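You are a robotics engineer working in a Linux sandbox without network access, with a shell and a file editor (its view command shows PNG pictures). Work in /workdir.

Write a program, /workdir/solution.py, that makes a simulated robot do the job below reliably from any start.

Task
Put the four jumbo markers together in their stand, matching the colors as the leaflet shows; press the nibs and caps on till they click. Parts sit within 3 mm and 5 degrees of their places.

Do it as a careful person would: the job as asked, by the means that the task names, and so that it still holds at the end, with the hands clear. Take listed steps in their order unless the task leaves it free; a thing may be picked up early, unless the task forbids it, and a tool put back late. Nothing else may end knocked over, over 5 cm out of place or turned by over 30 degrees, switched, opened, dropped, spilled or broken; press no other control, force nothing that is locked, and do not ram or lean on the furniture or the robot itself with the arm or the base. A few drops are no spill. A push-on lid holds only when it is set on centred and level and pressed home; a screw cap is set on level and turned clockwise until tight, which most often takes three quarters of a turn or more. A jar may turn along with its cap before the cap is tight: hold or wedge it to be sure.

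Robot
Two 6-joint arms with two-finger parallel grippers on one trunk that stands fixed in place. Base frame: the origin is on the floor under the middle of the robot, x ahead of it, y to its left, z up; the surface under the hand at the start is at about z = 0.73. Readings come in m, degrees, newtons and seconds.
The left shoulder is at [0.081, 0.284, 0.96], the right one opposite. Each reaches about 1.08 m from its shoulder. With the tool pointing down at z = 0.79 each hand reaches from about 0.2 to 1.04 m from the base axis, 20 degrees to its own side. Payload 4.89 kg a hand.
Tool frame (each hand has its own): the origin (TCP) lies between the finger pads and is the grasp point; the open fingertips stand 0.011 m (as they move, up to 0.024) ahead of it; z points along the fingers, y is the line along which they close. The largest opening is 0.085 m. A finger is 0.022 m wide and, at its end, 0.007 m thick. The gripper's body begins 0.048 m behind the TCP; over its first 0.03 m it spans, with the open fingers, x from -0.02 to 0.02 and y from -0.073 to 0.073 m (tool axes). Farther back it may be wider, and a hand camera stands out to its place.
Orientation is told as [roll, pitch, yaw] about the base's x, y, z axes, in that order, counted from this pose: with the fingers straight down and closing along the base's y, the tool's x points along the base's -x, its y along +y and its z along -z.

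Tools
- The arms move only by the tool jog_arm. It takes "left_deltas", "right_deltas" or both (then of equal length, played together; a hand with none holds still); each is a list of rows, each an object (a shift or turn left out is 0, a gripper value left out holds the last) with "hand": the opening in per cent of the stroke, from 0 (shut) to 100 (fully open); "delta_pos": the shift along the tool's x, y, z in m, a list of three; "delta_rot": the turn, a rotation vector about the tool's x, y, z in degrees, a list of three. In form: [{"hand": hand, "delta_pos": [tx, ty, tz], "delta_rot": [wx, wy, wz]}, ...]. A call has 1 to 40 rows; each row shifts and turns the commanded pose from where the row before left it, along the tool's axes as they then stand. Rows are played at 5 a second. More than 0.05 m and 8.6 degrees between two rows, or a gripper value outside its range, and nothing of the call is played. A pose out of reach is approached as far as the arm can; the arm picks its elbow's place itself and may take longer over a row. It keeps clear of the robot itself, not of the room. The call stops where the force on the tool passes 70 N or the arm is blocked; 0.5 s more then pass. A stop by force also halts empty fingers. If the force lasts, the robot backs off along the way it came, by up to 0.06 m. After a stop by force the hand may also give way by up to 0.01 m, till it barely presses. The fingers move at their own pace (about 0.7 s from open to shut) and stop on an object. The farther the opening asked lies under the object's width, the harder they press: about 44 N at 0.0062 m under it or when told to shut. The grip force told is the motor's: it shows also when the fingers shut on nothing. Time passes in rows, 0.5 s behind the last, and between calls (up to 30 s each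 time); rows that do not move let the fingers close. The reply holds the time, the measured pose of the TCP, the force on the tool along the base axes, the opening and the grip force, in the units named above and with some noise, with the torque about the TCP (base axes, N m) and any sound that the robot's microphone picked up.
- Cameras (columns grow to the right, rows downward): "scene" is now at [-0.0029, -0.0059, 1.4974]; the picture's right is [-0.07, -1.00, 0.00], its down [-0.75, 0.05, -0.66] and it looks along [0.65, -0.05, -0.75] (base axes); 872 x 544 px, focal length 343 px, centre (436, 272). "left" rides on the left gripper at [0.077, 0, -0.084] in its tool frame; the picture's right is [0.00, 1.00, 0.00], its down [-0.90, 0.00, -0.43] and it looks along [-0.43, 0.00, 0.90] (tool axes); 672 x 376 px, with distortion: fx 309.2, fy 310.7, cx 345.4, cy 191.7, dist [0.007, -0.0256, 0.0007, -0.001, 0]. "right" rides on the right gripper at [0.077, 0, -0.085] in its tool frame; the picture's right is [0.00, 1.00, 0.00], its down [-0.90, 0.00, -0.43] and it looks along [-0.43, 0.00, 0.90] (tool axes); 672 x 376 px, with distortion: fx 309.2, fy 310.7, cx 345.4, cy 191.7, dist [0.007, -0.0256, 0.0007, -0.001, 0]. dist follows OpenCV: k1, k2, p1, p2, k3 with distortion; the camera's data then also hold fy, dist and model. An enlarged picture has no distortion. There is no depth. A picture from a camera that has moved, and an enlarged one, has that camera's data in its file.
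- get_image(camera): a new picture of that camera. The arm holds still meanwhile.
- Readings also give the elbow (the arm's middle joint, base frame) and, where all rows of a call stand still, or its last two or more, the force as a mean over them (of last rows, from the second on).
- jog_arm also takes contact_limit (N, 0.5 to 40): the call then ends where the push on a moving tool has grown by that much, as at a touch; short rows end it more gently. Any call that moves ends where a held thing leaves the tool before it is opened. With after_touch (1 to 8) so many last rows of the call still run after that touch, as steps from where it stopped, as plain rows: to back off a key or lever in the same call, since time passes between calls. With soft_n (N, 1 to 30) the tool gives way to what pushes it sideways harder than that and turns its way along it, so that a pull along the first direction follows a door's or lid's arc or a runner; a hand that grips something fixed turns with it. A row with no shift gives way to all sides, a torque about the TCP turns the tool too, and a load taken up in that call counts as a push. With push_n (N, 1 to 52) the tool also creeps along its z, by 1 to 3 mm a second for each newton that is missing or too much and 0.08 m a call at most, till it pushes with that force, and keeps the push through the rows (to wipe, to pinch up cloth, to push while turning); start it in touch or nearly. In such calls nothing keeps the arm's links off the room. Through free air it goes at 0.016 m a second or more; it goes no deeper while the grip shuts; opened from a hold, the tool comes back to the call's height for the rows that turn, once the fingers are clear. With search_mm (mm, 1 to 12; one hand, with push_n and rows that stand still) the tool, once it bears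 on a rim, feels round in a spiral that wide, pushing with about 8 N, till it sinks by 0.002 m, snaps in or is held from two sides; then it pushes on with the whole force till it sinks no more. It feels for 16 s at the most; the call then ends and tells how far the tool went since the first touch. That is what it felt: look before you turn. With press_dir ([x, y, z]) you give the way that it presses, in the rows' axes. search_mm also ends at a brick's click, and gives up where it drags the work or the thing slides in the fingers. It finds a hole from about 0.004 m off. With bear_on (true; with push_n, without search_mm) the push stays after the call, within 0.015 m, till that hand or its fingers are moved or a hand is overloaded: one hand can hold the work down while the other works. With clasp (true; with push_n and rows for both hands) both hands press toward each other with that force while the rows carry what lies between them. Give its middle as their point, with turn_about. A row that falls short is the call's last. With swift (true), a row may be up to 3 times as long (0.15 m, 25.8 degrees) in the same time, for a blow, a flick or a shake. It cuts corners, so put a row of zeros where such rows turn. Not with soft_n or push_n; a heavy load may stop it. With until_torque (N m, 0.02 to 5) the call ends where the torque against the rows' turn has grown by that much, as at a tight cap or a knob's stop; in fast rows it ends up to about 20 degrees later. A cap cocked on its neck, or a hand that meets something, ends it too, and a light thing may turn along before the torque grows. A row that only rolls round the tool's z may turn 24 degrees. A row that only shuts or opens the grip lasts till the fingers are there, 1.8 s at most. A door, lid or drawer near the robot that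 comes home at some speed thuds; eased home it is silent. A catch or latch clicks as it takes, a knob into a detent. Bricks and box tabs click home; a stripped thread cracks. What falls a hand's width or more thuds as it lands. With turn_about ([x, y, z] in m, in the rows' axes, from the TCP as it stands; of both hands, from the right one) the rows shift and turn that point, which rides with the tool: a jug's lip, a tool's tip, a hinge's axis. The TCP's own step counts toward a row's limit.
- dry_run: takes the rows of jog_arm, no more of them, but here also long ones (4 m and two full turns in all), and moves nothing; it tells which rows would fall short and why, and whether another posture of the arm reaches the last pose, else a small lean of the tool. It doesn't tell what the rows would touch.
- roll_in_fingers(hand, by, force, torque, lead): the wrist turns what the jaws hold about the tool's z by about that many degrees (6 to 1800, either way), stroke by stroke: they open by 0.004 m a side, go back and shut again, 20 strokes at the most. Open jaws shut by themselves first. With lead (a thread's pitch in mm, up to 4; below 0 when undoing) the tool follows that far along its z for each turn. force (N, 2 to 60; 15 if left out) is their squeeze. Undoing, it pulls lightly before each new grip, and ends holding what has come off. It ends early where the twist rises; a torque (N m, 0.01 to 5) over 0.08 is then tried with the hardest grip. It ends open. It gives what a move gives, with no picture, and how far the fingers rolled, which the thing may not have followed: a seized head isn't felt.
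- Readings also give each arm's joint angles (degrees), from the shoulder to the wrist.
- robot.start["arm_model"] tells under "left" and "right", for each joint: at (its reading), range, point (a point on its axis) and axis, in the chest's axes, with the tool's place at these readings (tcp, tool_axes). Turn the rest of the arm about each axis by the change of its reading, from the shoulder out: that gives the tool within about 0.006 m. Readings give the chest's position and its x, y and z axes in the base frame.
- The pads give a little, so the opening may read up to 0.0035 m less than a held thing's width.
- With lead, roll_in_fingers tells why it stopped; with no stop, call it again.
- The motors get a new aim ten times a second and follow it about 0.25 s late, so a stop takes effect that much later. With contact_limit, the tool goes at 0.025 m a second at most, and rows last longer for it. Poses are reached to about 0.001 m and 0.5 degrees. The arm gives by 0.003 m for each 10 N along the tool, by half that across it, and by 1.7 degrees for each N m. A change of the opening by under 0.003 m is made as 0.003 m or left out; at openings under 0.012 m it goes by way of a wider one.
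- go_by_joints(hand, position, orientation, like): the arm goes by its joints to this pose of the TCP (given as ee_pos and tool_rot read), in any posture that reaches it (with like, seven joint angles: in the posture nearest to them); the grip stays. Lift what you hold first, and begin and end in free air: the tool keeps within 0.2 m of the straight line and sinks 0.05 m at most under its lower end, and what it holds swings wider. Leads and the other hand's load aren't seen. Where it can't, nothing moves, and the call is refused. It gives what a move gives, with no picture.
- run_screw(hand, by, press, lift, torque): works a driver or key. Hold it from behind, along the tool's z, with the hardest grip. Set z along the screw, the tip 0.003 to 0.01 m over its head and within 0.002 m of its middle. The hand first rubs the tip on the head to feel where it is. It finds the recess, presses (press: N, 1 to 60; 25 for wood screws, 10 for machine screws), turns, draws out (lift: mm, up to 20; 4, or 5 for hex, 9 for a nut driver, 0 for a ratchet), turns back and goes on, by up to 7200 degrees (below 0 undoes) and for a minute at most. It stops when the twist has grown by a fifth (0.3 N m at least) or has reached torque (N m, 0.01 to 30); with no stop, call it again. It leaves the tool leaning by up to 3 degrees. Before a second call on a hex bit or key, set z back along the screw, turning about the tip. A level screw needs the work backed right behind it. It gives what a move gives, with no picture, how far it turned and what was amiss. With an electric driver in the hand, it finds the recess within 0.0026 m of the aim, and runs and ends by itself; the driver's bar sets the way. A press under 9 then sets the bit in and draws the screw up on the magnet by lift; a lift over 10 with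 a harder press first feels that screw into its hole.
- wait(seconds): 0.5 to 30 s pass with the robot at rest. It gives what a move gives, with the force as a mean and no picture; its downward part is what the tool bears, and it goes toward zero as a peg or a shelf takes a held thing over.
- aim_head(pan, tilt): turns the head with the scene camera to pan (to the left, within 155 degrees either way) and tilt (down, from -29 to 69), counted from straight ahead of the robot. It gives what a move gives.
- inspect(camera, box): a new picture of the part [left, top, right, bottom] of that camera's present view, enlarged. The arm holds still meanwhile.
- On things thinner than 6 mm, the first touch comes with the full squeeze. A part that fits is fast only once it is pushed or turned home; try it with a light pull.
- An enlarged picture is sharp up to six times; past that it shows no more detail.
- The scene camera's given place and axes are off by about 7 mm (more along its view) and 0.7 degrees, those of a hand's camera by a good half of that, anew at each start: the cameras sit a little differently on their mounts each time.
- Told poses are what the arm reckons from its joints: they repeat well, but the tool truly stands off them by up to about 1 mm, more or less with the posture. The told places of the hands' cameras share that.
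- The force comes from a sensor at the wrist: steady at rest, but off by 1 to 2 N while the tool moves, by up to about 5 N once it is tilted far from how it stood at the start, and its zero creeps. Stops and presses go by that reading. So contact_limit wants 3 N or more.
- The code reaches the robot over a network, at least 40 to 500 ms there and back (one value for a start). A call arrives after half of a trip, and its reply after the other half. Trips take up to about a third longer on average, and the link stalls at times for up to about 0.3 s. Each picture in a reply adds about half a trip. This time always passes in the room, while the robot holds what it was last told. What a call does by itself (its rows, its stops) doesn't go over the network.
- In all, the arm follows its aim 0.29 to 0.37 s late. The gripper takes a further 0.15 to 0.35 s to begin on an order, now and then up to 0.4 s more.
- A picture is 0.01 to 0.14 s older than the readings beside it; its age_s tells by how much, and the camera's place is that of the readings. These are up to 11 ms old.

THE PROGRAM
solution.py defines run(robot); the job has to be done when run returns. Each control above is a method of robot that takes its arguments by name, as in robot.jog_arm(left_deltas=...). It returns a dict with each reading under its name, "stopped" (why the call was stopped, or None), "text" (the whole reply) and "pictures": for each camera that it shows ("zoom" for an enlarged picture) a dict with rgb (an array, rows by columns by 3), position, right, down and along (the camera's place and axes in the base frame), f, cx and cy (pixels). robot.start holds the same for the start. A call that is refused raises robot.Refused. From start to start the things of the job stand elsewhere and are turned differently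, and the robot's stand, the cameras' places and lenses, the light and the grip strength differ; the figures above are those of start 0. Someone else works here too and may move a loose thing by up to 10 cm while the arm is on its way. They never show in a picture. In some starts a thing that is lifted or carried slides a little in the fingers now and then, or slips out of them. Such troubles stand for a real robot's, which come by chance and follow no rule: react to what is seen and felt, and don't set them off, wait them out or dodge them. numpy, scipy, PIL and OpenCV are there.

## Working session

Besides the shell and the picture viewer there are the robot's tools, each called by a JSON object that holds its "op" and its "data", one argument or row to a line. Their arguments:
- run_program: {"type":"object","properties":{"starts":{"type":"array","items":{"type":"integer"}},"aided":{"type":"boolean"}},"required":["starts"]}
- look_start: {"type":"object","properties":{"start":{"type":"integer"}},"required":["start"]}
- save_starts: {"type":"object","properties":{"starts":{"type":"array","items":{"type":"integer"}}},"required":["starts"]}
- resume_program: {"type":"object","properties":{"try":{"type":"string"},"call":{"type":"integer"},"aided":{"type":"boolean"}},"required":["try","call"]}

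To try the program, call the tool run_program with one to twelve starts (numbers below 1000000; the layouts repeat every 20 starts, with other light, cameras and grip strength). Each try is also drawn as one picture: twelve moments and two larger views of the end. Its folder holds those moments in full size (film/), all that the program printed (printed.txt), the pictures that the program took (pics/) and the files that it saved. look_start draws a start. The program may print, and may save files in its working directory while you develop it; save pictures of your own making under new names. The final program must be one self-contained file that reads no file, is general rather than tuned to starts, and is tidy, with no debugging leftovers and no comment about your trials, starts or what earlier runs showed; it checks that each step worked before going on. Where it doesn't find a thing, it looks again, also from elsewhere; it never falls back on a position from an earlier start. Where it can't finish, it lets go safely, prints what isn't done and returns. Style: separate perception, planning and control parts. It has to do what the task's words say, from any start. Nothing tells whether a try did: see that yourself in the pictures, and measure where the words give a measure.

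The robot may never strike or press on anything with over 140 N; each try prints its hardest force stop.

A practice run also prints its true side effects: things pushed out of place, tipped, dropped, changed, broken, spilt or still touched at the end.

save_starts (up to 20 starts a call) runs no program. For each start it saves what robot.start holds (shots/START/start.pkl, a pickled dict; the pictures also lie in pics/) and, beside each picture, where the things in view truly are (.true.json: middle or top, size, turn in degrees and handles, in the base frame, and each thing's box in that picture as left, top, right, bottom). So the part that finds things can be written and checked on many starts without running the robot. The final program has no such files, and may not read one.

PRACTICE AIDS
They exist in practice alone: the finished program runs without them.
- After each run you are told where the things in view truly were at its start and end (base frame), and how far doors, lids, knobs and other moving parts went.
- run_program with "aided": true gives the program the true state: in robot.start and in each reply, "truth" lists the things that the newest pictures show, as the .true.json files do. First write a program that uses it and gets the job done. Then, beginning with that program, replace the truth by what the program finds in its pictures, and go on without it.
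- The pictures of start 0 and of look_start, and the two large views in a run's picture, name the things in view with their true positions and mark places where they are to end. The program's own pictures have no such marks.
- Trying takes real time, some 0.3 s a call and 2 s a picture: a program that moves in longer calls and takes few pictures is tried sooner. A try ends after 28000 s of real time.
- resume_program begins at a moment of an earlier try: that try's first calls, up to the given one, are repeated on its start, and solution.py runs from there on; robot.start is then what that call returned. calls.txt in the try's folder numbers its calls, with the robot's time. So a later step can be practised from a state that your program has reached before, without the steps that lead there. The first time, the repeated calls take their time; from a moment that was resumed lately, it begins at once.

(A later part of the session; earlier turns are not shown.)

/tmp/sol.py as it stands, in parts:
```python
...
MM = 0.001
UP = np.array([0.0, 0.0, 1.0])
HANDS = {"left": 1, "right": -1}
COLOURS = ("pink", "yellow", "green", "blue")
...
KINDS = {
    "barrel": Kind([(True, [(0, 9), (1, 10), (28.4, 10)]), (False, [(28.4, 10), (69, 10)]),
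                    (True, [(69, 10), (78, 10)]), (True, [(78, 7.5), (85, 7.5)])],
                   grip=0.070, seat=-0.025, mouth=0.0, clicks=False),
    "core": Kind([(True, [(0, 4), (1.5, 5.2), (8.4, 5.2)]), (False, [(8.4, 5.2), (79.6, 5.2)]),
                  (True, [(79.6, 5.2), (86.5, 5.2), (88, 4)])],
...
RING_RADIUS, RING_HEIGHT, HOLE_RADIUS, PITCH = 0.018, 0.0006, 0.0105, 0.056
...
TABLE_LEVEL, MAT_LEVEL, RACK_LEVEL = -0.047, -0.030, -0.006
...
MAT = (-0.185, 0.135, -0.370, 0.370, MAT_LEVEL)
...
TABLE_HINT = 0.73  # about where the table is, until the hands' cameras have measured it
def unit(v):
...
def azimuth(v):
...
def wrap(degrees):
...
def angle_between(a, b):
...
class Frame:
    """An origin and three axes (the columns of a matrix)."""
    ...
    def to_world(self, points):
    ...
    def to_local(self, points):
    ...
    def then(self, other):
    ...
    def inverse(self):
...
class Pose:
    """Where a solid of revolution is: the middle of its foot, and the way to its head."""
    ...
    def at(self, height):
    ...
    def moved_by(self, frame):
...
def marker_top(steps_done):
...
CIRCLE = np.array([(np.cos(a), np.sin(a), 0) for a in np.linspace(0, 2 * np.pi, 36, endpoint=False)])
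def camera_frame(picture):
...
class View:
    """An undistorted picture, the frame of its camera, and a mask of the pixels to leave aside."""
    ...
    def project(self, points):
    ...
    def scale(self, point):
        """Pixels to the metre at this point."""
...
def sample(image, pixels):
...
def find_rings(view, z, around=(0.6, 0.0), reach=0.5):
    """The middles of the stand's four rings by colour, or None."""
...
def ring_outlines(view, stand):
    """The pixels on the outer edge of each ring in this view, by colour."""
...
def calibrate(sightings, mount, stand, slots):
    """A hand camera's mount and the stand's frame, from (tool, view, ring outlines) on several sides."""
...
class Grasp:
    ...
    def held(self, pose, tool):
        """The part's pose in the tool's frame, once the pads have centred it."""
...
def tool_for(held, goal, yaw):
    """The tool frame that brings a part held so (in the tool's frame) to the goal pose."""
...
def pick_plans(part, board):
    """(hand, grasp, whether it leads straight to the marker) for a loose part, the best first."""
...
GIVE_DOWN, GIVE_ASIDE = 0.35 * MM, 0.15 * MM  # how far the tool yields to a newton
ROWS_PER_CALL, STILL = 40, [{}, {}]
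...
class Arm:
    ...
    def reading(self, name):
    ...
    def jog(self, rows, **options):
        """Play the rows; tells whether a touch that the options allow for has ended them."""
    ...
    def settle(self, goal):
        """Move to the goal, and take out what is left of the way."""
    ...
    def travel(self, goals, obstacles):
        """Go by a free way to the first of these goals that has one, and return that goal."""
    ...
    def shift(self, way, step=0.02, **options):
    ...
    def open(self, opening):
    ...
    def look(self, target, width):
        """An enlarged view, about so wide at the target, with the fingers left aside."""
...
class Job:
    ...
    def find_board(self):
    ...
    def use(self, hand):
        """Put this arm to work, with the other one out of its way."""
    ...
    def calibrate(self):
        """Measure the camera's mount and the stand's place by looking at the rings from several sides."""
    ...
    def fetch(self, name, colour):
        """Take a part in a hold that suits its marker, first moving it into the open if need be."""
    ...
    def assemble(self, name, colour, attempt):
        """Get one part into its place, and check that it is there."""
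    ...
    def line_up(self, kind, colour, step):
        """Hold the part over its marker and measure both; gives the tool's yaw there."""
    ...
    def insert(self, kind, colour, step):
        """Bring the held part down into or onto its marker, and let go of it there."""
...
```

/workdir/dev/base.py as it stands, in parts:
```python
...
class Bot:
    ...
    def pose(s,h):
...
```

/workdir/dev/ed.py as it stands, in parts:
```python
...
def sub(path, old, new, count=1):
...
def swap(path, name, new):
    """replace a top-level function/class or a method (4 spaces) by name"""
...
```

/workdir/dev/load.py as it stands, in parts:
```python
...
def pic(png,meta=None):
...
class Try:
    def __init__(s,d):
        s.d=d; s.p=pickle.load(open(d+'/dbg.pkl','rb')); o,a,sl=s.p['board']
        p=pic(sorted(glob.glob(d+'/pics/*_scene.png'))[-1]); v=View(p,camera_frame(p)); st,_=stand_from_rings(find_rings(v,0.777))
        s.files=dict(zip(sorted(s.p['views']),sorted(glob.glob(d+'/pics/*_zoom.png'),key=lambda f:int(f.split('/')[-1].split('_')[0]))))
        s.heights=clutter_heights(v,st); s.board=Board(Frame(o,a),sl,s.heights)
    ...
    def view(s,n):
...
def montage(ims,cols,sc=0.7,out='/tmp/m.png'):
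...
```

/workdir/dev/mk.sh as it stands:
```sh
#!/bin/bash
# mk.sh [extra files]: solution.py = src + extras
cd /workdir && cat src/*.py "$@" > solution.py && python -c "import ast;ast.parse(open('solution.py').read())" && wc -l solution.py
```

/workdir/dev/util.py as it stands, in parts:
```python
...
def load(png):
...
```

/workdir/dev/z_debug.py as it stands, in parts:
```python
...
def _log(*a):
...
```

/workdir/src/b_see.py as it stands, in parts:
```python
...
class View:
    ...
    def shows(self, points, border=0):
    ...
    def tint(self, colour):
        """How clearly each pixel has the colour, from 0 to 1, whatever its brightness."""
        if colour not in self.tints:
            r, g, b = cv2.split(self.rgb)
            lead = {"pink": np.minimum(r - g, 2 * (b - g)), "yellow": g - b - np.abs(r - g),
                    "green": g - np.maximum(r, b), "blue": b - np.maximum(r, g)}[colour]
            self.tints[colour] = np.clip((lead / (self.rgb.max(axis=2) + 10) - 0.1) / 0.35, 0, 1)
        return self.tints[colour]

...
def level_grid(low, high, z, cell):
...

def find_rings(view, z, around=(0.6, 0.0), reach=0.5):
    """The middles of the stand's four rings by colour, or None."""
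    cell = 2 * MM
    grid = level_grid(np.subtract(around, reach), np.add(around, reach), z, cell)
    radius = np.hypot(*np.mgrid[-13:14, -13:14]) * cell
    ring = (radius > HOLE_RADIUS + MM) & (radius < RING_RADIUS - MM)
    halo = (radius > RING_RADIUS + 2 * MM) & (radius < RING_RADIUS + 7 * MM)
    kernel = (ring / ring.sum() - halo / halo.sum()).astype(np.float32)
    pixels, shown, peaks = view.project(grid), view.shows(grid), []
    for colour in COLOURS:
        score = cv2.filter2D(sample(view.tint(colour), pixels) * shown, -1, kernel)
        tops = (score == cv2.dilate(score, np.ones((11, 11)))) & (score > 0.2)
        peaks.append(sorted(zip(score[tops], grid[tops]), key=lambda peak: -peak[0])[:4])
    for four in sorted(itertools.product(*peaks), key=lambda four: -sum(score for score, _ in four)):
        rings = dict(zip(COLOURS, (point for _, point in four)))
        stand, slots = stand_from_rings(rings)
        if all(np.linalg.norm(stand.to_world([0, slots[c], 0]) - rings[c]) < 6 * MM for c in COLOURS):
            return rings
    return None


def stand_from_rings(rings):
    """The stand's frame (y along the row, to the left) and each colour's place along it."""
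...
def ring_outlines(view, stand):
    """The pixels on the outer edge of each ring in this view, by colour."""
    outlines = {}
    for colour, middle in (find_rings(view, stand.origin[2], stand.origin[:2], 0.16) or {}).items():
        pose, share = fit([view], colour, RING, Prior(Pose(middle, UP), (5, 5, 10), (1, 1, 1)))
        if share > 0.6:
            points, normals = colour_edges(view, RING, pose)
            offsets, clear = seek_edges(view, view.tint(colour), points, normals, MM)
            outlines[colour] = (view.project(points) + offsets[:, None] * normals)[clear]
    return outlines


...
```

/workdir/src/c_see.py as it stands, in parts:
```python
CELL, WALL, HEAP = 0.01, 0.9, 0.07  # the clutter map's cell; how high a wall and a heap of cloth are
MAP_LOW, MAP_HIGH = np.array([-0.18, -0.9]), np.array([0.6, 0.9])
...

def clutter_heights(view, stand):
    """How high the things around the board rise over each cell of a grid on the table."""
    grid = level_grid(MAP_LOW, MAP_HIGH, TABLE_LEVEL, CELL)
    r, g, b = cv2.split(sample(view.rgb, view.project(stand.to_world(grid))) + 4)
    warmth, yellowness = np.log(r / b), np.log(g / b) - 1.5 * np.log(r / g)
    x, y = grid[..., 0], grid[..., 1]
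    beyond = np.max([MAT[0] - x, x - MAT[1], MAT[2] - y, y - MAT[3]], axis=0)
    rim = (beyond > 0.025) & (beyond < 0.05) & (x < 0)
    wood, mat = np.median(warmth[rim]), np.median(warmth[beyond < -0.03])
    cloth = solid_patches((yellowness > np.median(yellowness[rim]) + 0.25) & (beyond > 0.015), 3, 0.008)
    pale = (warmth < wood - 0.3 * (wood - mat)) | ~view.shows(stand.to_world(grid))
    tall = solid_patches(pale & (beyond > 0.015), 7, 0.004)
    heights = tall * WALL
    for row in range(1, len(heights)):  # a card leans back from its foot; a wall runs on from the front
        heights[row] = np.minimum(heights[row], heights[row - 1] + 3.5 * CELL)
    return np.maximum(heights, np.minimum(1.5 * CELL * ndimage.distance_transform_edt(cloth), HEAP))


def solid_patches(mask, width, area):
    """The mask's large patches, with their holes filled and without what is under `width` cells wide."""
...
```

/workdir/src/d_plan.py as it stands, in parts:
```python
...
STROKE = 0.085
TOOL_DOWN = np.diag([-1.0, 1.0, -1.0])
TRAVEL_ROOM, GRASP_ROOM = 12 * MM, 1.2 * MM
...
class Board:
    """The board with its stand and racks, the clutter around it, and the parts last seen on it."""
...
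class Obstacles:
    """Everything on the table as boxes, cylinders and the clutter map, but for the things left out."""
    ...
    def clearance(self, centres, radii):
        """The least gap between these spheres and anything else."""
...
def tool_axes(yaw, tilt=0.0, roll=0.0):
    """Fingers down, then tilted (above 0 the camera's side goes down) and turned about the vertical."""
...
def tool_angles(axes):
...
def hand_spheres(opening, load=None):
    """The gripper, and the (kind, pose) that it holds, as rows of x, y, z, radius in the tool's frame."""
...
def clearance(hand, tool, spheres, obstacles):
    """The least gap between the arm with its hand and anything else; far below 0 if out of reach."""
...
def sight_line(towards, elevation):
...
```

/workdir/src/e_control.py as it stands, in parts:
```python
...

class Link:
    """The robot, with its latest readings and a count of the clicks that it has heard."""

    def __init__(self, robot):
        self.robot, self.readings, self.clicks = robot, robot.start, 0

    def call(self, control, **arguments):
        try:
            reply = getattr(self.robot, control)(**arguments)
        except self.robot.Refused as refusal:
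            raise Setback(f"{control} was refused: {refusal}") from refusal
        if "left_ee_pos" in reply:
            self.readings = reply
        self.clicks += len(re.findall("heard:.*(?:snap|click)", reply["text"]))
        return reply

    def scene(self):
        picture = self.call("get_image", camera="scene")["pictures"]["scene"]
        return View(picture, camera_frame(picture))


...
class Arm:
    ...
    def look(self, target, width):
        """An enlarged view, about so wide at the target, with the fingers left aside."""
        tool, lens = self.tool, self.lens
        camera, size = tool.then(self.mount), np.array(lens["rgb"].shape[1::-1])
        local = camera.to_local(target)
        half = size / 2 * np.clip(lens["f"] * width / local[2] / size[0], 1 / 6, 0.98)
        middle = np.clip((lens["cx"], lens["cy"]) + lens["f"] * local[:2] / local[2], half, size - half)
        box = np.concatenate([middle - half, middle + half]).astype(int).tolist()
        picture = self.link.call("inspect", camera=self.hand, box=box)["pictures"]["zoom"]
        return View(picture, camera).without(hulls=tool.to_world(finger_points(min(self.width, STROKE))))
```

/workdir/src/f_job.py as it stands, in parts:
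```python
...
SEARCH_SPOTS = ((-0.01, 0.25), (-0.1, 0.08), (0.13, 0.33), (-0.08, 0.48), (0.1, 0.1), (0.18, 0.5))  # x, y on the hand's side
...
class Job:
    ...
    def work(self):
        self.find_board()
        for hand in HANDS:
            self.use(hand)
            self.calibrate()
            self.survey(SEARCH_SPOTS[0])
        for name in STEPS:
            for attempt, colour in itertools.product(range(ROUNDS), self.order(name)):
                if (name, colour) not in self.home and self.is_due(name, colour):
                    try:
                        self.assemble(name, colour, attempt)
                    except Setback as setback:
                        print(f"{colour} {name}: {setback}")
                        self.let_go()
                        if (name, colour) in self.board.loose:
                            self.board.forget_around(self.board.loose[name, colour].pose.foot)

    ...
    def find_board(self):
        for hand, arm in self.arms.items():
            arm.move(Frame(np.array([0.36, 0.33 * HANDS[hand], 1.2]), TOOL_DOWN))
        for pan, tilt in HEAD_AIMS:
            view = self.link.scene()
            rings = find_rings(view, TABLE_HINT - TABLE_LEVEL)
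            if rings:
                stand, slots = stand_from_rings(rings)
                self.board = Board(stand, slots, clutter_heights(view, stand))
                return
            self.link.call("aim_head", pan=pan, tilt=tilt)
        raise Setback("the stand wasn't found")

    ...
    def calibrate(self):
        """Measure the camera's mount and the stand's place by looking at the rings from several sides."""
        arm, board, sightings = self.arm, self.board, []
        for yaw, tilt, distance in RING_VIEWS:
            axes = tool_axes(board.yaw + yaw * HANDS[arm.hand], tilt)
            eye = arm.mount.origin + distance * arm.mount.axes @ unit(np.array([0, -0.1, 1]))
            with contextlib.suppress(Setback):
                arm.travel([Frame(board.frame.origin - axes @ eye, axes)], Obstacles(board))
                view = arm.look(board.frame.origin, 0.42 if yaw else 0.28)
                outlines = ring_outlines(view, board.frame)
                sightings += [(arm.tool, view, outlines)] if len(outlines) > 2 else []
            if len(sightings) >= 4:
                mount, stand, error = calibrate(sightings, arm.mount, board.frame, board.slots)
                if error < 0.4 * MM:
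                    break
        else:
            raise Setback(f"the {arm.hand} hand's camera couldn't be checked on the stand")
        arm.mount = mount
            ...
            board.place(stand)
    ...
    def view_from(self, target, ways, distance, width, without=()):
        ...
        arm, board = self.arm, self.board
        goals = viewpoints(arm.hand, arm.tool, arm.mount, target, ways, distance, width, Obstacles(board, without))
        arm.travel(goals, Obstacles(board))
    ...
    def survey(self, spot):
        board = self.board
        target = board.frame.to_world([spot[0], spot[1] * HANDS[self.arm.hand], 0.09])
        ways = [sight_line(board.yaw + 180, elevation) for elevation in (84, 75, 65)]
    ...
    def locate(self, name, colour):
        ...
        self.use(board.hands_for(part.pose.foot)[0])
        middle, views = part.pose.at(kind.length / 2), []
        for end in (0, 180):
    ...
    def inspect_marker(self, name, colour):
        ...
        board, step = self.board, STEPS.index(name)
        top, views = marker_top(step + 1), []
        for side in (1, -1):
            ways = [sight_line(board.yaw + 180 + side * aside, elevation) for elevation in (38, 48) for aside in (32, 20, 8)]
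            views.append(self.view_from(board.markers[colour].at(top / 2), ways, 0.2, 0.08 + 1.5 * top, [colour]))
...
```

```bash
cd /workdir; cat > dev/t12.py <<'E'
from load import *
np.set_printoptions(precision=2,suppress=True,linewidth=170)
fs=sorted(glob.glob('shots/*/pics/000_scene.png'))+sorted(glob.glob('runs/013*/pics/004_scene.png'))
def truth(f):
    g=f[:-4]+'.true.json'
    try: t=json.load(open(g))
    except: return None
    t=t['things'] if isinstance(t,dict) else t
    return {x['name']:x for x in t}
# ring colours in the scene pictures
for f in fs[::3]:
    t=truth(f)
    if not t or 'beech marker stand' not in t: continue
    p=pic(f); v=View(p,camera_frame(p)); r=find_rings(v,0.777)
    if not r: print(f,'none'); continue
    c=sample(v.rgb,v.project(r['pink']+CIRCLE*0.0145)); w=sample(v.rgb,v.project(r['pink']+CIRCLE*0.0145+[-0.23,0,-0.047]))
    c=np.median(c,axis=0); w=np.median(w,axis=0)
    print(f.split('/')[1],c.astype(int),'r-g %.2f b-g %.2f'%((c[0]-c[1])/(c.max()+10),(c[2]-c[1])/(c.max()+10)),w.astype(int),'r-g %.2f b-g %.2f'%((w[0]-w[1])/(w.max()+10),(w[2]-w[1])/(w.max()+10)))
E
python dev/t12.py
```

```text
(no output)
```

```bash
cd /workdir; python -c "
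import json; t=json.load(open('shots/300/pics/000_scene.true.json')); t=t['things'] if isinstance(t,dict) else t; print([x['name'] for x in t]); print(t[0])"; sed -i "/if not t or/d" dev/t12.py; python dev/t12.py
```

```text
['pink jumbo barrel', 'pink ink core', 'yellow jumbo barrel', 'yellow ink core', 'green jumbo barrel', 'green ink core', 'blue jumbo barrel', 'blue ink core', 'pink jumbo nib', 'pink jumbo cap', 'yellow jumbo nib', 'yellow jumbo cap', 'green jumbo nib', 'green jumbo cap', 'blue jumbo nib', 'blue jumbo cap']
{'name': 'pink jumbo barrel', 'centre': [0.735, 0.278, 0.789], 'size': [0.02, 0.02, 0.085], 'yaw': -90.0, 'tilt': 0, 'foot_top_z': [0.747, 0.832], 'box': [324, 231, 335, 251]}
shots/0/pics/000_scene.png none
11 [158  85 110] r-g 0.43 b-g 0.15 [147 134 101] r-g 0.08 b-g -0.21
14 [211 117 139] r-g 0.42 b-g 0.10 [156 137 103] r-g 0.12 b-g -0.20
17 [131  74  90] r-g 0.41 b-g 0.11 [157 141 111] r-g 0.10 b-g -0.18
2 [157  79 106] r-g 0.46 b-g 0.16 [168 149 115] r-g 0.11 b-g -0.19
301 [115  59  77] r-g 0.44 b-g 0.14 [71 62 45] r-g 0.11 b-g -0.21
shots/304/pics/000_scene.png none
shots/307/pics/000_scene.png none
shots/310/pics/000_scene.png none
shots/313/pics/000_scene.png none
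316 [114  57  68] r-g 0.46 b-g 0.09 [103  85  60] r-g 0.16 b-g -0.22
319 [169  88 113] r-g 0.45 b-g 0.14 [125 112  82] r-g 0.10 b-g -0.22
shots/6/pics/000_scene.png none
9 [182 100 120] r-g 0.42 b-g 0.10 [112  98  69] r-g 0.11 b-g -0.24
013_start203 [164  81 107] r-g 0.48 b-g 0.15 [156 137 104] r-g 0.11 b-g -0.20
runs/013_start214/pics/004_scene.png none
```

```bash
cd /workdir; cat > /tmp/e.py <<'E'
import sys; sys.path.insert(0,'/workdir/dev')
from ed import *
sub('b_see.py','"pink": np.minimum(r - g, 2 * (b - g))','"pink": np.minimum(r - g, r + b - 2 * g)')
swap('b_see.py','find_rings','''
def find_rings(view, z, around=(0.6, 0.0), reach=0.5):
    """Rows of four patches that may be the stand's rings, as their middles by colour; the likeliest first."""
    cell = 2 * MM
    grid = level_grid(np.subtract(around, reach), np.add(around, reach), z, cell)
    radius = np.hypot(*np.mgrid[-13:14, -13:14]) * cell
    ring = (radius > HOLE_RADIUS + MM) & (radius < RING_RADIUS - MM)
    halo = (radius > RING_RADIUS + 2 * MM) & (radius < RING_RADIUS + 7 * MM)
    kernel = (ring / ring.sum() - halo / halo.sum()).astype(np.float32)
    pixels, shown, peaks = view.project(grid), view.shows(grid), []
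    for colour in COLOURS:
        score = cv2.filter2D(sample(view.tint(colour), pixels) * shown, -1, kernel)
        tops = (score == cv2.dilate(score, np.ones((11, 11)))) & (score > 0.1)
        peaks.append(sorted(zip(score[tops], grid[tops]), key=lambda peak: -peak[0])[:6])
    for four in sorted(itertools.product(*peaks), key=lambda four: -sum(score for score, _ in four)):
        rings = dict(zip(COLOURS, (point for _, point in four)))
        stand, slots = stand_from_rings(rings)
        if all(np.linalg.norm(stand.to_world([0, slots[c], 0]) - rings[c]) < 6 * MM for c in COLOURS):
            yield rings
''')
sub('b_see.py','in (find_rings(view, stand.origin[2], stand.origin[:2], 0.16) or {}).items():','in next(find_rings(view, stand.origin[2], stand.origin[:2], 0.16), {}).items():')
swap('c_see.py','clutter_heights','''
def clutter_heights(view, stand):
    """How high the things around the board rise over each cell of a grid on the table."""
    grid = level_grid(MAP_LOW, MAP_HIGH, TABLE_LEVEL, CELL)
    r, g, b = cv2.split(sample(view.rgb, view.project(stand.to_world(grid))) + 4)
    warmth, yellowness = np.log(r / b), np.log(g / b) - 1.5 * np.log(r / g)
    x, y = grid[..., 0], grid[..., 1]
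    beyond = np.max([MAT[0] - x, x - MAT[1], MAT[2] - y, y - MAT[3]], axis=0)
    rim = (beyond > 0.025) & (beyond < 0.05) & (x < 0)
    wood, mat = np.median(warmth[rim]), np.median(warmth[beyond < -0.03])
    cloth = solid_patches((yellowness > np.median(yellowness[rim]) + 0.25) & (beyond > 0.015), 3, 0.008)
    glare = np.interp(r, (225, 255), (0.35, 0.6))  # wood loses its colour where it is overlit
    pale = (warmth < wood - glare * (wood - mat)) & (beyond > 0.015)
    walls = ndimage.binary_opening((pale | ~view.shows(stand.to_world(grid))).mean(axis=0) > 0.85, np.ones(3))
    heights = (solid_patches(pale & (x > MAT[1]), 7, 0.004) | walls) * WALL
    for row in range(1, len(heights)):  # a card leans back from its foot; a wall runs on from the front
        heights[row] = np.minimum(heights[row], heights[row - 1] + 3.5 * CELL)
    return np.maximum(heights, np.minimum(1.5 * CELL * ndimage.distance_transform_edt(cloth), HEAP))
''')
E
python /tmp/e.py; sed -i 's/stand_from_rings(find_rings(v,0.777))/stand_from_rings(next(find_rings(v,0.777)))/' dev/load.py
cat > dev/t12.py <<'E'
from load import *
fs=sorted(glob.glob('runs/01[023]*/pics/*_scene.png'))
fs=[f for f in fs if not f.endswith('000_scene.png')][:14]+sorted(glob.glob('shots/3*/pics/000_scene.png'))
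ims=[]
for f in fs:
    p=pic(f); v=View(p,camera_frame(p)); rs=list(find_rings(v,0.777))
    st=[stand_from_rings(r)[0] for r in rs]
    try:
        t=json.load(open(f[:-4]+'.true.json')); t=t['things'] if isinstance(t,dict) else t
        c=[np.array(x['centre']) for x in t if x['name']=='yellow jumbo barrel']; c=[c[0]+[-0.07,-0.161,-0.012]] if c else []
    except Exception as e: c=[]
    print(f.split('/')[1],[(s.origin[:2]*1000).astype(int).tolist() for s in st],c and (c[0][:2]*1000).astype(int).tolist())
    if not st and not c: continue
    s=Frame(c[0],np.eye(3)) if c and (not st or np.linalg.norm(st[0].origin-c[0])>0.03) else st[0]
    h=clutter_heights(v,s); g=level_grid(MAP_LOW,MAP_HIGH,TABLE_LEVEL,CELL)
    im=sample(v.rgb,v.project(s.to_world(g))); im[h>0]=im[h>0]*0.5+np.where(h[h>0,None]>0.3,(128,0,0),(0,0,128))
    ims.append(im[::-1,::-1].astype(np.uint8))
montage(ims,5,1.7)
E
python dev/t12.py
```

```text
010_start103 [[462, 10], [575, 265]] []
010_start107 [[614, 61], [731, 317]] []
010_start112 [[474, -36]] []
010_start114 [[650, -92], [769, 152], [765, 168]] []
012_start201 [[524, -146], [639, 94]] []
013_start201 [[524, -146], [639, 94]] []
013_start202 [[509, 10], [507, -46], [622, 273], [623, 269]] []
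013_start203 [[476, 6], [586, 263]] []
013_start207 [[606, 48], [728, 305]] []
013_start212 [[462, -34]] []
013_start214 [[640, -98], [755, 144]] []
013_start214 [[640, -98], [755, 143]] []
013_start214 [[642, -102], [755, 155]] []
013_start214 [[638, -95], [755, 148]] []
3 [[462, 17]] [465, 5]
300 [[682, 25]] [665, 5]
301 [[501, -126], [612, 117]] [514, -145]
302 [[538, -2]] [514, 5]
303 [[468, 0]] [465, 5]
304 [[596, -27], [715, 220]] [615, -45]
305 [[502, -91], [613, 155], [610, 165]] [514, -95]
306 [[568, -93], [678, 154], [674, 171]] [565, -95]
307 [[610, 60]] [615, 54]
308 [[522, -89]] [514, -95]
309 [[613, -41], [733, 209], [731, 219]] [615, -45]
310 [[526, -47], [640, 205]] [514, -45]
311 [[535, -49], [651, 217]] [514, -45]
312 [[463, -35]] [465, -45]
313 [[624, 12], [740, 281]] [615, 5]
314 [[655, -99]] [665, -95]
315 [[578, -98]] [565, -95]
316 [[565, -41]] [565, -45]
317 [[560, 1], [673, 252], [668, 267]] [565, 5]
318 [[569, -32]] [565, -45]
319 [[458, -45]] [465, -45]
```

View /tmp/m.png

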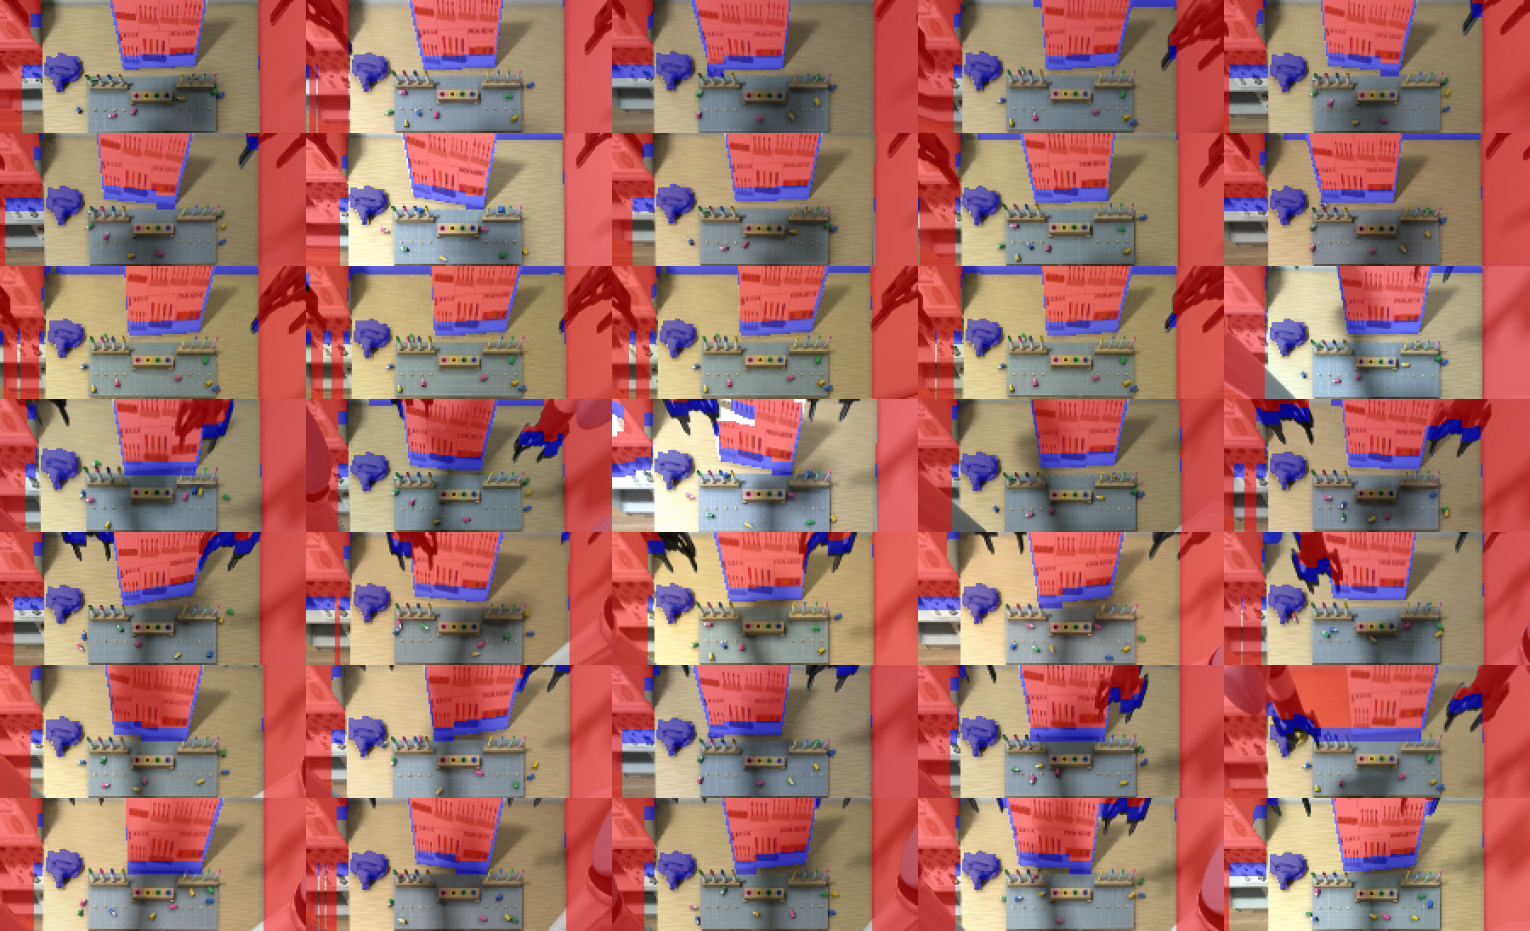

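```bash
cd /workdir; cat > /tmp/e.py <<'E'
import sys; sys.path.insert(0,'/workdir/dev')
from ed import *
sub('c_see.py','pale = (warmth < wood - glare * (wood - mat)) & (beyond > 0.015)','pale = (warmth < np.maximum(wood - glare * (wood - mat), 0.04)) & (beyond > 0.015)')
swap('e_control.py','scene','''
    def scene(self, middle=None, half=None):
        """The head camera's view, or the part of it around a pixel, enlarged."""
        if middle is None:
            picture = self.call("get_image", camera="scene")["pictures"]["scene"]
        else:
            size = self.robot.start["pictures"]["scene"]["rgb"].shape[1::-1]
            picture = self.call("inspect", camera="scene", box=crop(size, middle, half))["pictures"]["zoom"]
        return View(picture, camera_frame(picture))
''')
sub('e_control.py','''        half = size / 2 * np.clip(lens["f"] * width / local[2] / size[0], 1 / 6, 0.98)
        middle = np.clip((lens["cx"], lens["cy"]) + lens["f"] * local[:2] / local[2], half, size - half)
        box = np.concatenate([middle - half, middle + half]).astype(int).tolist()
''','''        box = crop(size, (lens["cx"], lens["cy"]) + lens["f"] * local[:2] / local[2], lens["f"] * width / local[2])
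''')
sub('e_control.py','camera, size = tool.then(self.mount), np.array(lens["rgb"].shape[1::-1])','camera = tool.then(self.mount)')
sub('e_control.py','crop(size, (lens','crop(lens, (lens')
sub('e_control.py','''            size = self.robot.start["pictures"]["scene"]["rgb"].shape[1::-1]
            picture = self.call("inspect", camera="scene", box=crop(size, middle, half))["pictures"]["zoom"]
''','''            box = crop(self.robot.start["pictures"]["scene"], middle, width)
            picture = self.call("inspect", camera="scene", box=box)["pictures"]["zoom"]
''')
sub('e_control.py','def scene(self, middle=None, half=None):','def scene(self, middle=None, width=None):')
sub('e_control.py','''class Link:''','''def crop(picture, middle, width):
    """A box within the picture and of its shape, about so many pixels wide around the middle."""
    size = np.array(picture["rgb"].shape[1::-1])
    half = size / 2 * np.clip(width / size[0], 1 / 6, 0.98)
    middle = np.clip(middle, half, size - half)
    return np.concatenate([middle - half, middle + half]).astype(int).tolist()


class Link:''')
sub('f_job.py','''            rings = find_rings(view, TABLE_HINT - TABLE_LEVEL)
            if rings:
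                stand, slots = stand_from_rings(rings)
                self.board = Board(stand, slots, clutter_heights(view, stand))
                return
''','''            for stand, slots in map(stand_from_rings, itertools.islice(find_rings(view, TABLE_HINT - TABLE_LEVEL), 4)):
                close = self.link.scene(view.project(stand.origin), 0.36 * view.scale(stand.origin))
                if len(ring_outlines(close, stand)) > 1:
                    self.board = Board(stand, slots, clutter_heights(view, stand))
                    return
''')
swap('d_plan.py','viewpoints','''
def in_the_clear(points):
    """Whether these points, in a hand camera's frame, are in its picture and not behind the open fingers."""
    right, down = np.abs(points[:, 0]) / points[:, 2], points[:, 1] / points[:, 2]
    return np.all((points[:, 2] > 0) & (right < 0.9) & (np.abs(down) < 0.55) & ((down < 0.12) | (right < 0.27)))


def viewpoints(hand, now, mount, points, ways, distance, obstacles):
    """Tool frames from which the hand's camera sees all these points from one of these directions."""
    spheres, yaw, middle = hand_spheres(STROKE), tool_angles(now.axes)[0], points.mean(axis=0)
    for way in ways:
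        if obstacles.clearance(middle + way * np.linspace(0.004, distance, 40)[:, None], np.zeros(40)) < 4 * MM:
            continue
        options, eye = [], middle + distance * way
        for angles in itertools.product(obstacles.board.yaw + np.arange(-120, 121, 15), range(-45, 46, 15)):
            axes = tool_axes(*angles)
            camera = Frame(eye, axes @ mount.axes)
            if in_the_clear(camera.to_local(points)):
                effort = abs(angles[0] - yaw) + 0.5 * abs(angles[0]) + abs(angles[1]) + 60 * (1 + way @ camera.axes[:, 2])
                options.append((effort, Frame(eye - axes @ mount.origin, axes)))
        for _, tool in sorted(options, key=lambda option: option[0])[:12]:
            if clearance(hand, tool, spheres, obstacles) > TRAVEL_ROOM:
                yield tool
''')
E
python /tmp/e.py; grep -n "view_from" src/*.py
```

```text
src/f_job.py:104:    def view_from(self, target, ways, distance, width, without=()):
src/f_job.py:131:        return self.note_parts(self.view_from(target, ways, 0.33, 0.52))
src/f_job.py:158:            views.append(self.view_from(middle + 0.005 * UP, ways, 0.2, 0.1 + kind.length, [key]))
src/f_job.py:313:            views.append(self.view_from(board.markers[colour].at(top / 2), ways, 0.2, 0.08 + 1.5 * top, [colour]))
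```

```bash
cd /workdir; cat > /tmp/e.py <<'E'
import sys,re; sys.path.insert(0,'/workdir/dev')
from ed import *
swap('d_plan.py','in_the_clear','''
def is_framed(points, half_width):
    """Whether a hand's camera has these points (in its frame) in a wide enough view, clear of the open fingers."""
    right, down = (points[:, :2] / np.maximum(points[:, 2:], 0.01)).T
    centred = abs(right.mean()) < min(0.6, 1 - half_width) and 0.56 * half_width - 0.58 < down.mean() < 0.25
    return centred and np.all((np.abs(down) < 0.55) & ((down < 0.12) | (np.abs(right) < 0.27)))
''')
sub('d_plan.py','points, ways, distance, obstacles):','points, ways, distance, width, obstacles):')
sub('d_plan.py','in_the_clear(camera.to_local(points))','is_framed(camera.to_local(points), width / distance / 2)')
sub('d_plan.py','''"""Tool frames from which the hand's camera sees all these points from one of these directions."""''','''"""Tool frames from which the hand's camera sees so wide a patch around the points, from one of these directions."""''')
swap('f_job.py','view_from','''
    def view_from(self, points, ways, distance, width, without=()):
        """Look at the points from the first of these directions that the arm can take."""
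        arm, board = self.arm, self.board
        goals = viewpoints(arm.hand, arm.tool, arm.mount, points, ways, distance, width, Obstacles(board, without))
        arm.travel(goals, Obstacles(board))
        arm.open(STROKE)
        return arm.look(points.mean(axis=0), width)
''')
sub('f_job.py','target = board.frame.to_world([spot[0], spot[1] * HANDS[self.arm.hand], 0.09])','target = board.frame.to_world([(spot[0], spot[1] * HANDS[self.arm.hand], 0.09)])')
sub('f_job.py','middle, views = part.pose.at(kind.length / 2), []','ends, views = part.pose.at(np.array([[-0.015], [kind.length + 0.015]])) + 0.005 * UP, []')
sub('f_job.py','self.view_from(middle + 0.005 * UP, ways,','self.view_from(ends, ways,')
sub('f_job.py','''        top, views = marker_top(step + 1), []
''','''        top, views = marker_top(step + 1), []
        ends = board.markers[colour].at(np.array([[-0.012], [top + 0.016]]))
''')
sub('f_job.py','self.view_from(board.markers[colour].at(top / 2), ways,','self.view_from(ends, ways,')
sub('f_job.py','''            self.survey(SEARCH_SPOTS[0])
''','''            with contextlib.suppress(Setback):
                self.survey(SEARCH_SPOTS[0])
''')
E
python /tmp/e.py
cat > dev/t13.py <<'E'
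from load import *
for d in ('013_start201','013_start203','013_start207','013_start212'):
  T=Try('runs/'+d); b=T.board
  n=sorted(T.p['views'])[0]; mount=T.tool(n).inverse().then(Frame(*T.p['views'][n]['camera']))
  for step in (0,1,3):
    for c in COLOURS: b.done[c]=step+1
    out=[]
    for hand in HANDS:
      for c in ('pink','blue'):
        top=marker_top(step+1); ends=b.markers[c].at(np.array([[-0.012],[top+0.016]]))
        for side in (1,-1):
            ways = [sight_line(b.yaw + 180 + side * aside, elevation) for elevation in (38, 48) for aside in (32, 20, 8)]
            g=next(viewpoints(hand,Frame(np.zeros(3),TOOL_DOWN),mount,ends,ways,0.2,0.08+1.5*top,Obstacles(b,[c])),None)
            if g is None: out.append('None'); continue
            e=g.to_world(mount.origin)-ends.mean(axis=0)
            out.append('%d/%d:%d,%d'%(round(wrap(azimuth(e)-180)),round(90-angle_between(e,UP)),*np.round(tool_angles(g.axes)[:2])))
    print(d[-3:],step,' '.join(out))
E
python dev/t13.py
```

```text
201 0 32/38:0,30 -32/38:0,30 32/38:0,30 -32/38:0,30 32/38:0,30 -32/38:0,30 32/38:0,30 -32/38:0,30
201 1 32/38:0,30 -32/38:0,30 32/38:0,30 -32/38:0,30 32/38:0,30 -32/38:0,30 32/38:0,30 -32/38:0,30
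201 3 32/38:30,30 -32/38:-30,30 32/38:30,30 -32/38:-30,30 32/38:30,30 -32/38:-30,30 32/38:30,30 -32/38:-30,30
203 0 31/38:-1,30 -33/38:-1,30 31/38:-1,30 -33/38:-1,30 31/38:-1,30 -33/38:-1,30 31/38:-1,30 -33/38:-1,30
203 1 31/38:-1,30 -33/38:-1,30 31/38:-1,30 -33/38:-1,30 31/38:-1,30 -33/38:-1,30 31/38:-1,30 -33/38:-1,30
203 3 31/38:29,30 -33/38:-31,30 31/38:29,30 -33/38:-31,30 31/38:29,30 -33/38:-31,30 31/38:29,30 -33/38:-31,30
207 0 32/38:0,30 -32/38:0,30 32/38:0,30 -32/38:0,30 32/38:0,30 -32/38:0,30 32/38:0,30 -32/38:0,30
207 1 32/38:0,30 -32/38:0,30 32/38:0,30 -32/38:0,30 32/38:0,30 -32/38:0,30 32/38:0,30 -32/38:0,30
207 3 32/38:30,30 -32/38:-30,30 32/38:30,30 -32/38:-30,30 32/38:30,30 -32/38:-30,30 32/38:30,30 -32/38:-30,30
212 0 32/38:0,30 -32/38:0,30 32/38:0,30 -32/38:0,30 32/38:0,30 -32/38:0,30 32/38:0,30 -32/38:0,30
212 1 32/38:0,30 -32/38:0,30 32/38:0,30 -32/38:0,30 32/38:0,30 -32/38:0,30 32/38:0,30 -32/38:0,30
212 3 32/38:30,30 -32/38:-30,30 32/38:30,30 -32/38:-30,30 32/38:30,30 -32/38:-30,30 32/38:30,30 -32/38:-30,30
```

```bash
cd /workdir; cat > dev/x_nib.py <<'E'

# ---- experiment: pecks of a nib on its neck
def _work(self):
    self.find_board()
    for hand in HANDS:
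        self.use(hand); self.calibrate(); self.survey(SEARCH_SPOTS[0])
    for colour in COLOURS:
        part = self.board.loose.get(('nib', colour))
        if part and next(pick_plans(part, self.board), (0, 0, 0))[2]: break
    self.assemble('barrel', colour, 0); self.assemble('core', colour, 0)
    self.fetch('nib', colour)
    arm, board, kind = self.arm, self.board, KINDS['nib']
    yaw = self.line_up(kind, colour, 2)
    mouth = board.markers[colour].at(kind.mouth)
    foot = lambda: arm.load.held.moved_by(arm.tool).foot
    arm.settle(tool_for(arm.load.held, Pose(mouth + 0.014 * UP, UP), yaw))
    def peck(off):
        arm.settle(tool_for(arm.load.held, Pose(mouth + np.array([*off, 2.5]) * MM, UP), yaw))
        arm.jog(STILL * 2); rest, t0 = arm.force, arm.reading('torque'); p0 = foot() - mouth
        out = []
        for k in range(8):
            arm.shift(-1.2 * MM * UP); arm.jog(STILL * 2)
            f, t = arm.force - rest, arm.reading('torque') - t0
            if f[2] > 3:
                r = foot() - arm.tool.origin
                c = np.array([r[2] * f[0] - t[1], t[0] + r[2] * f[1]]) / f[2] - r[:2]
                out.append(f"F{f} T{np.round(t * 1000)} c{c * 1000}")
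            if f[2] > 8 or foot()[2] < mouth[2] - 3 * MM: break
        _log('PECK', np.array(off, float), 'from', p0 * 1000, 'to', (foot() - mouth) * 1000, 'IN' if foot()[2] < mouth[2] - 3 * MM else 'JAM', *out)
        inside = foot()[2] < mouth[2] - 3 * MM
        arm.shift((mouth[2] + 2.5 * MM - foot()[2] + max(f[2], 0) * GIVE_DOWN) * UP, 3 * MM)
        return inside, (c if out else None)
    def guided(off):
        off = np.array(off, float)
        for k in range(5):
            inside, c = peck(off)
            if inside or c is None: return off
            off = off + 0.7 * unit(c)
        return off
    centre = guided((0, 0))
    for d in [(1.5, 0), (-1.5, 0), (0, 1.5), (0, -1.5), (2, 2), (-2, -2)]:
        _log('PECK new start', d)
        centre = guided(centre + d)
    arm.shift(0.04 * UP)
Job.work = _work
Job.finish = lambda self: None
E
dev/mk.sh dev/z_debug.py dev/x_nib.py
```

```text
1704 solution.py
```

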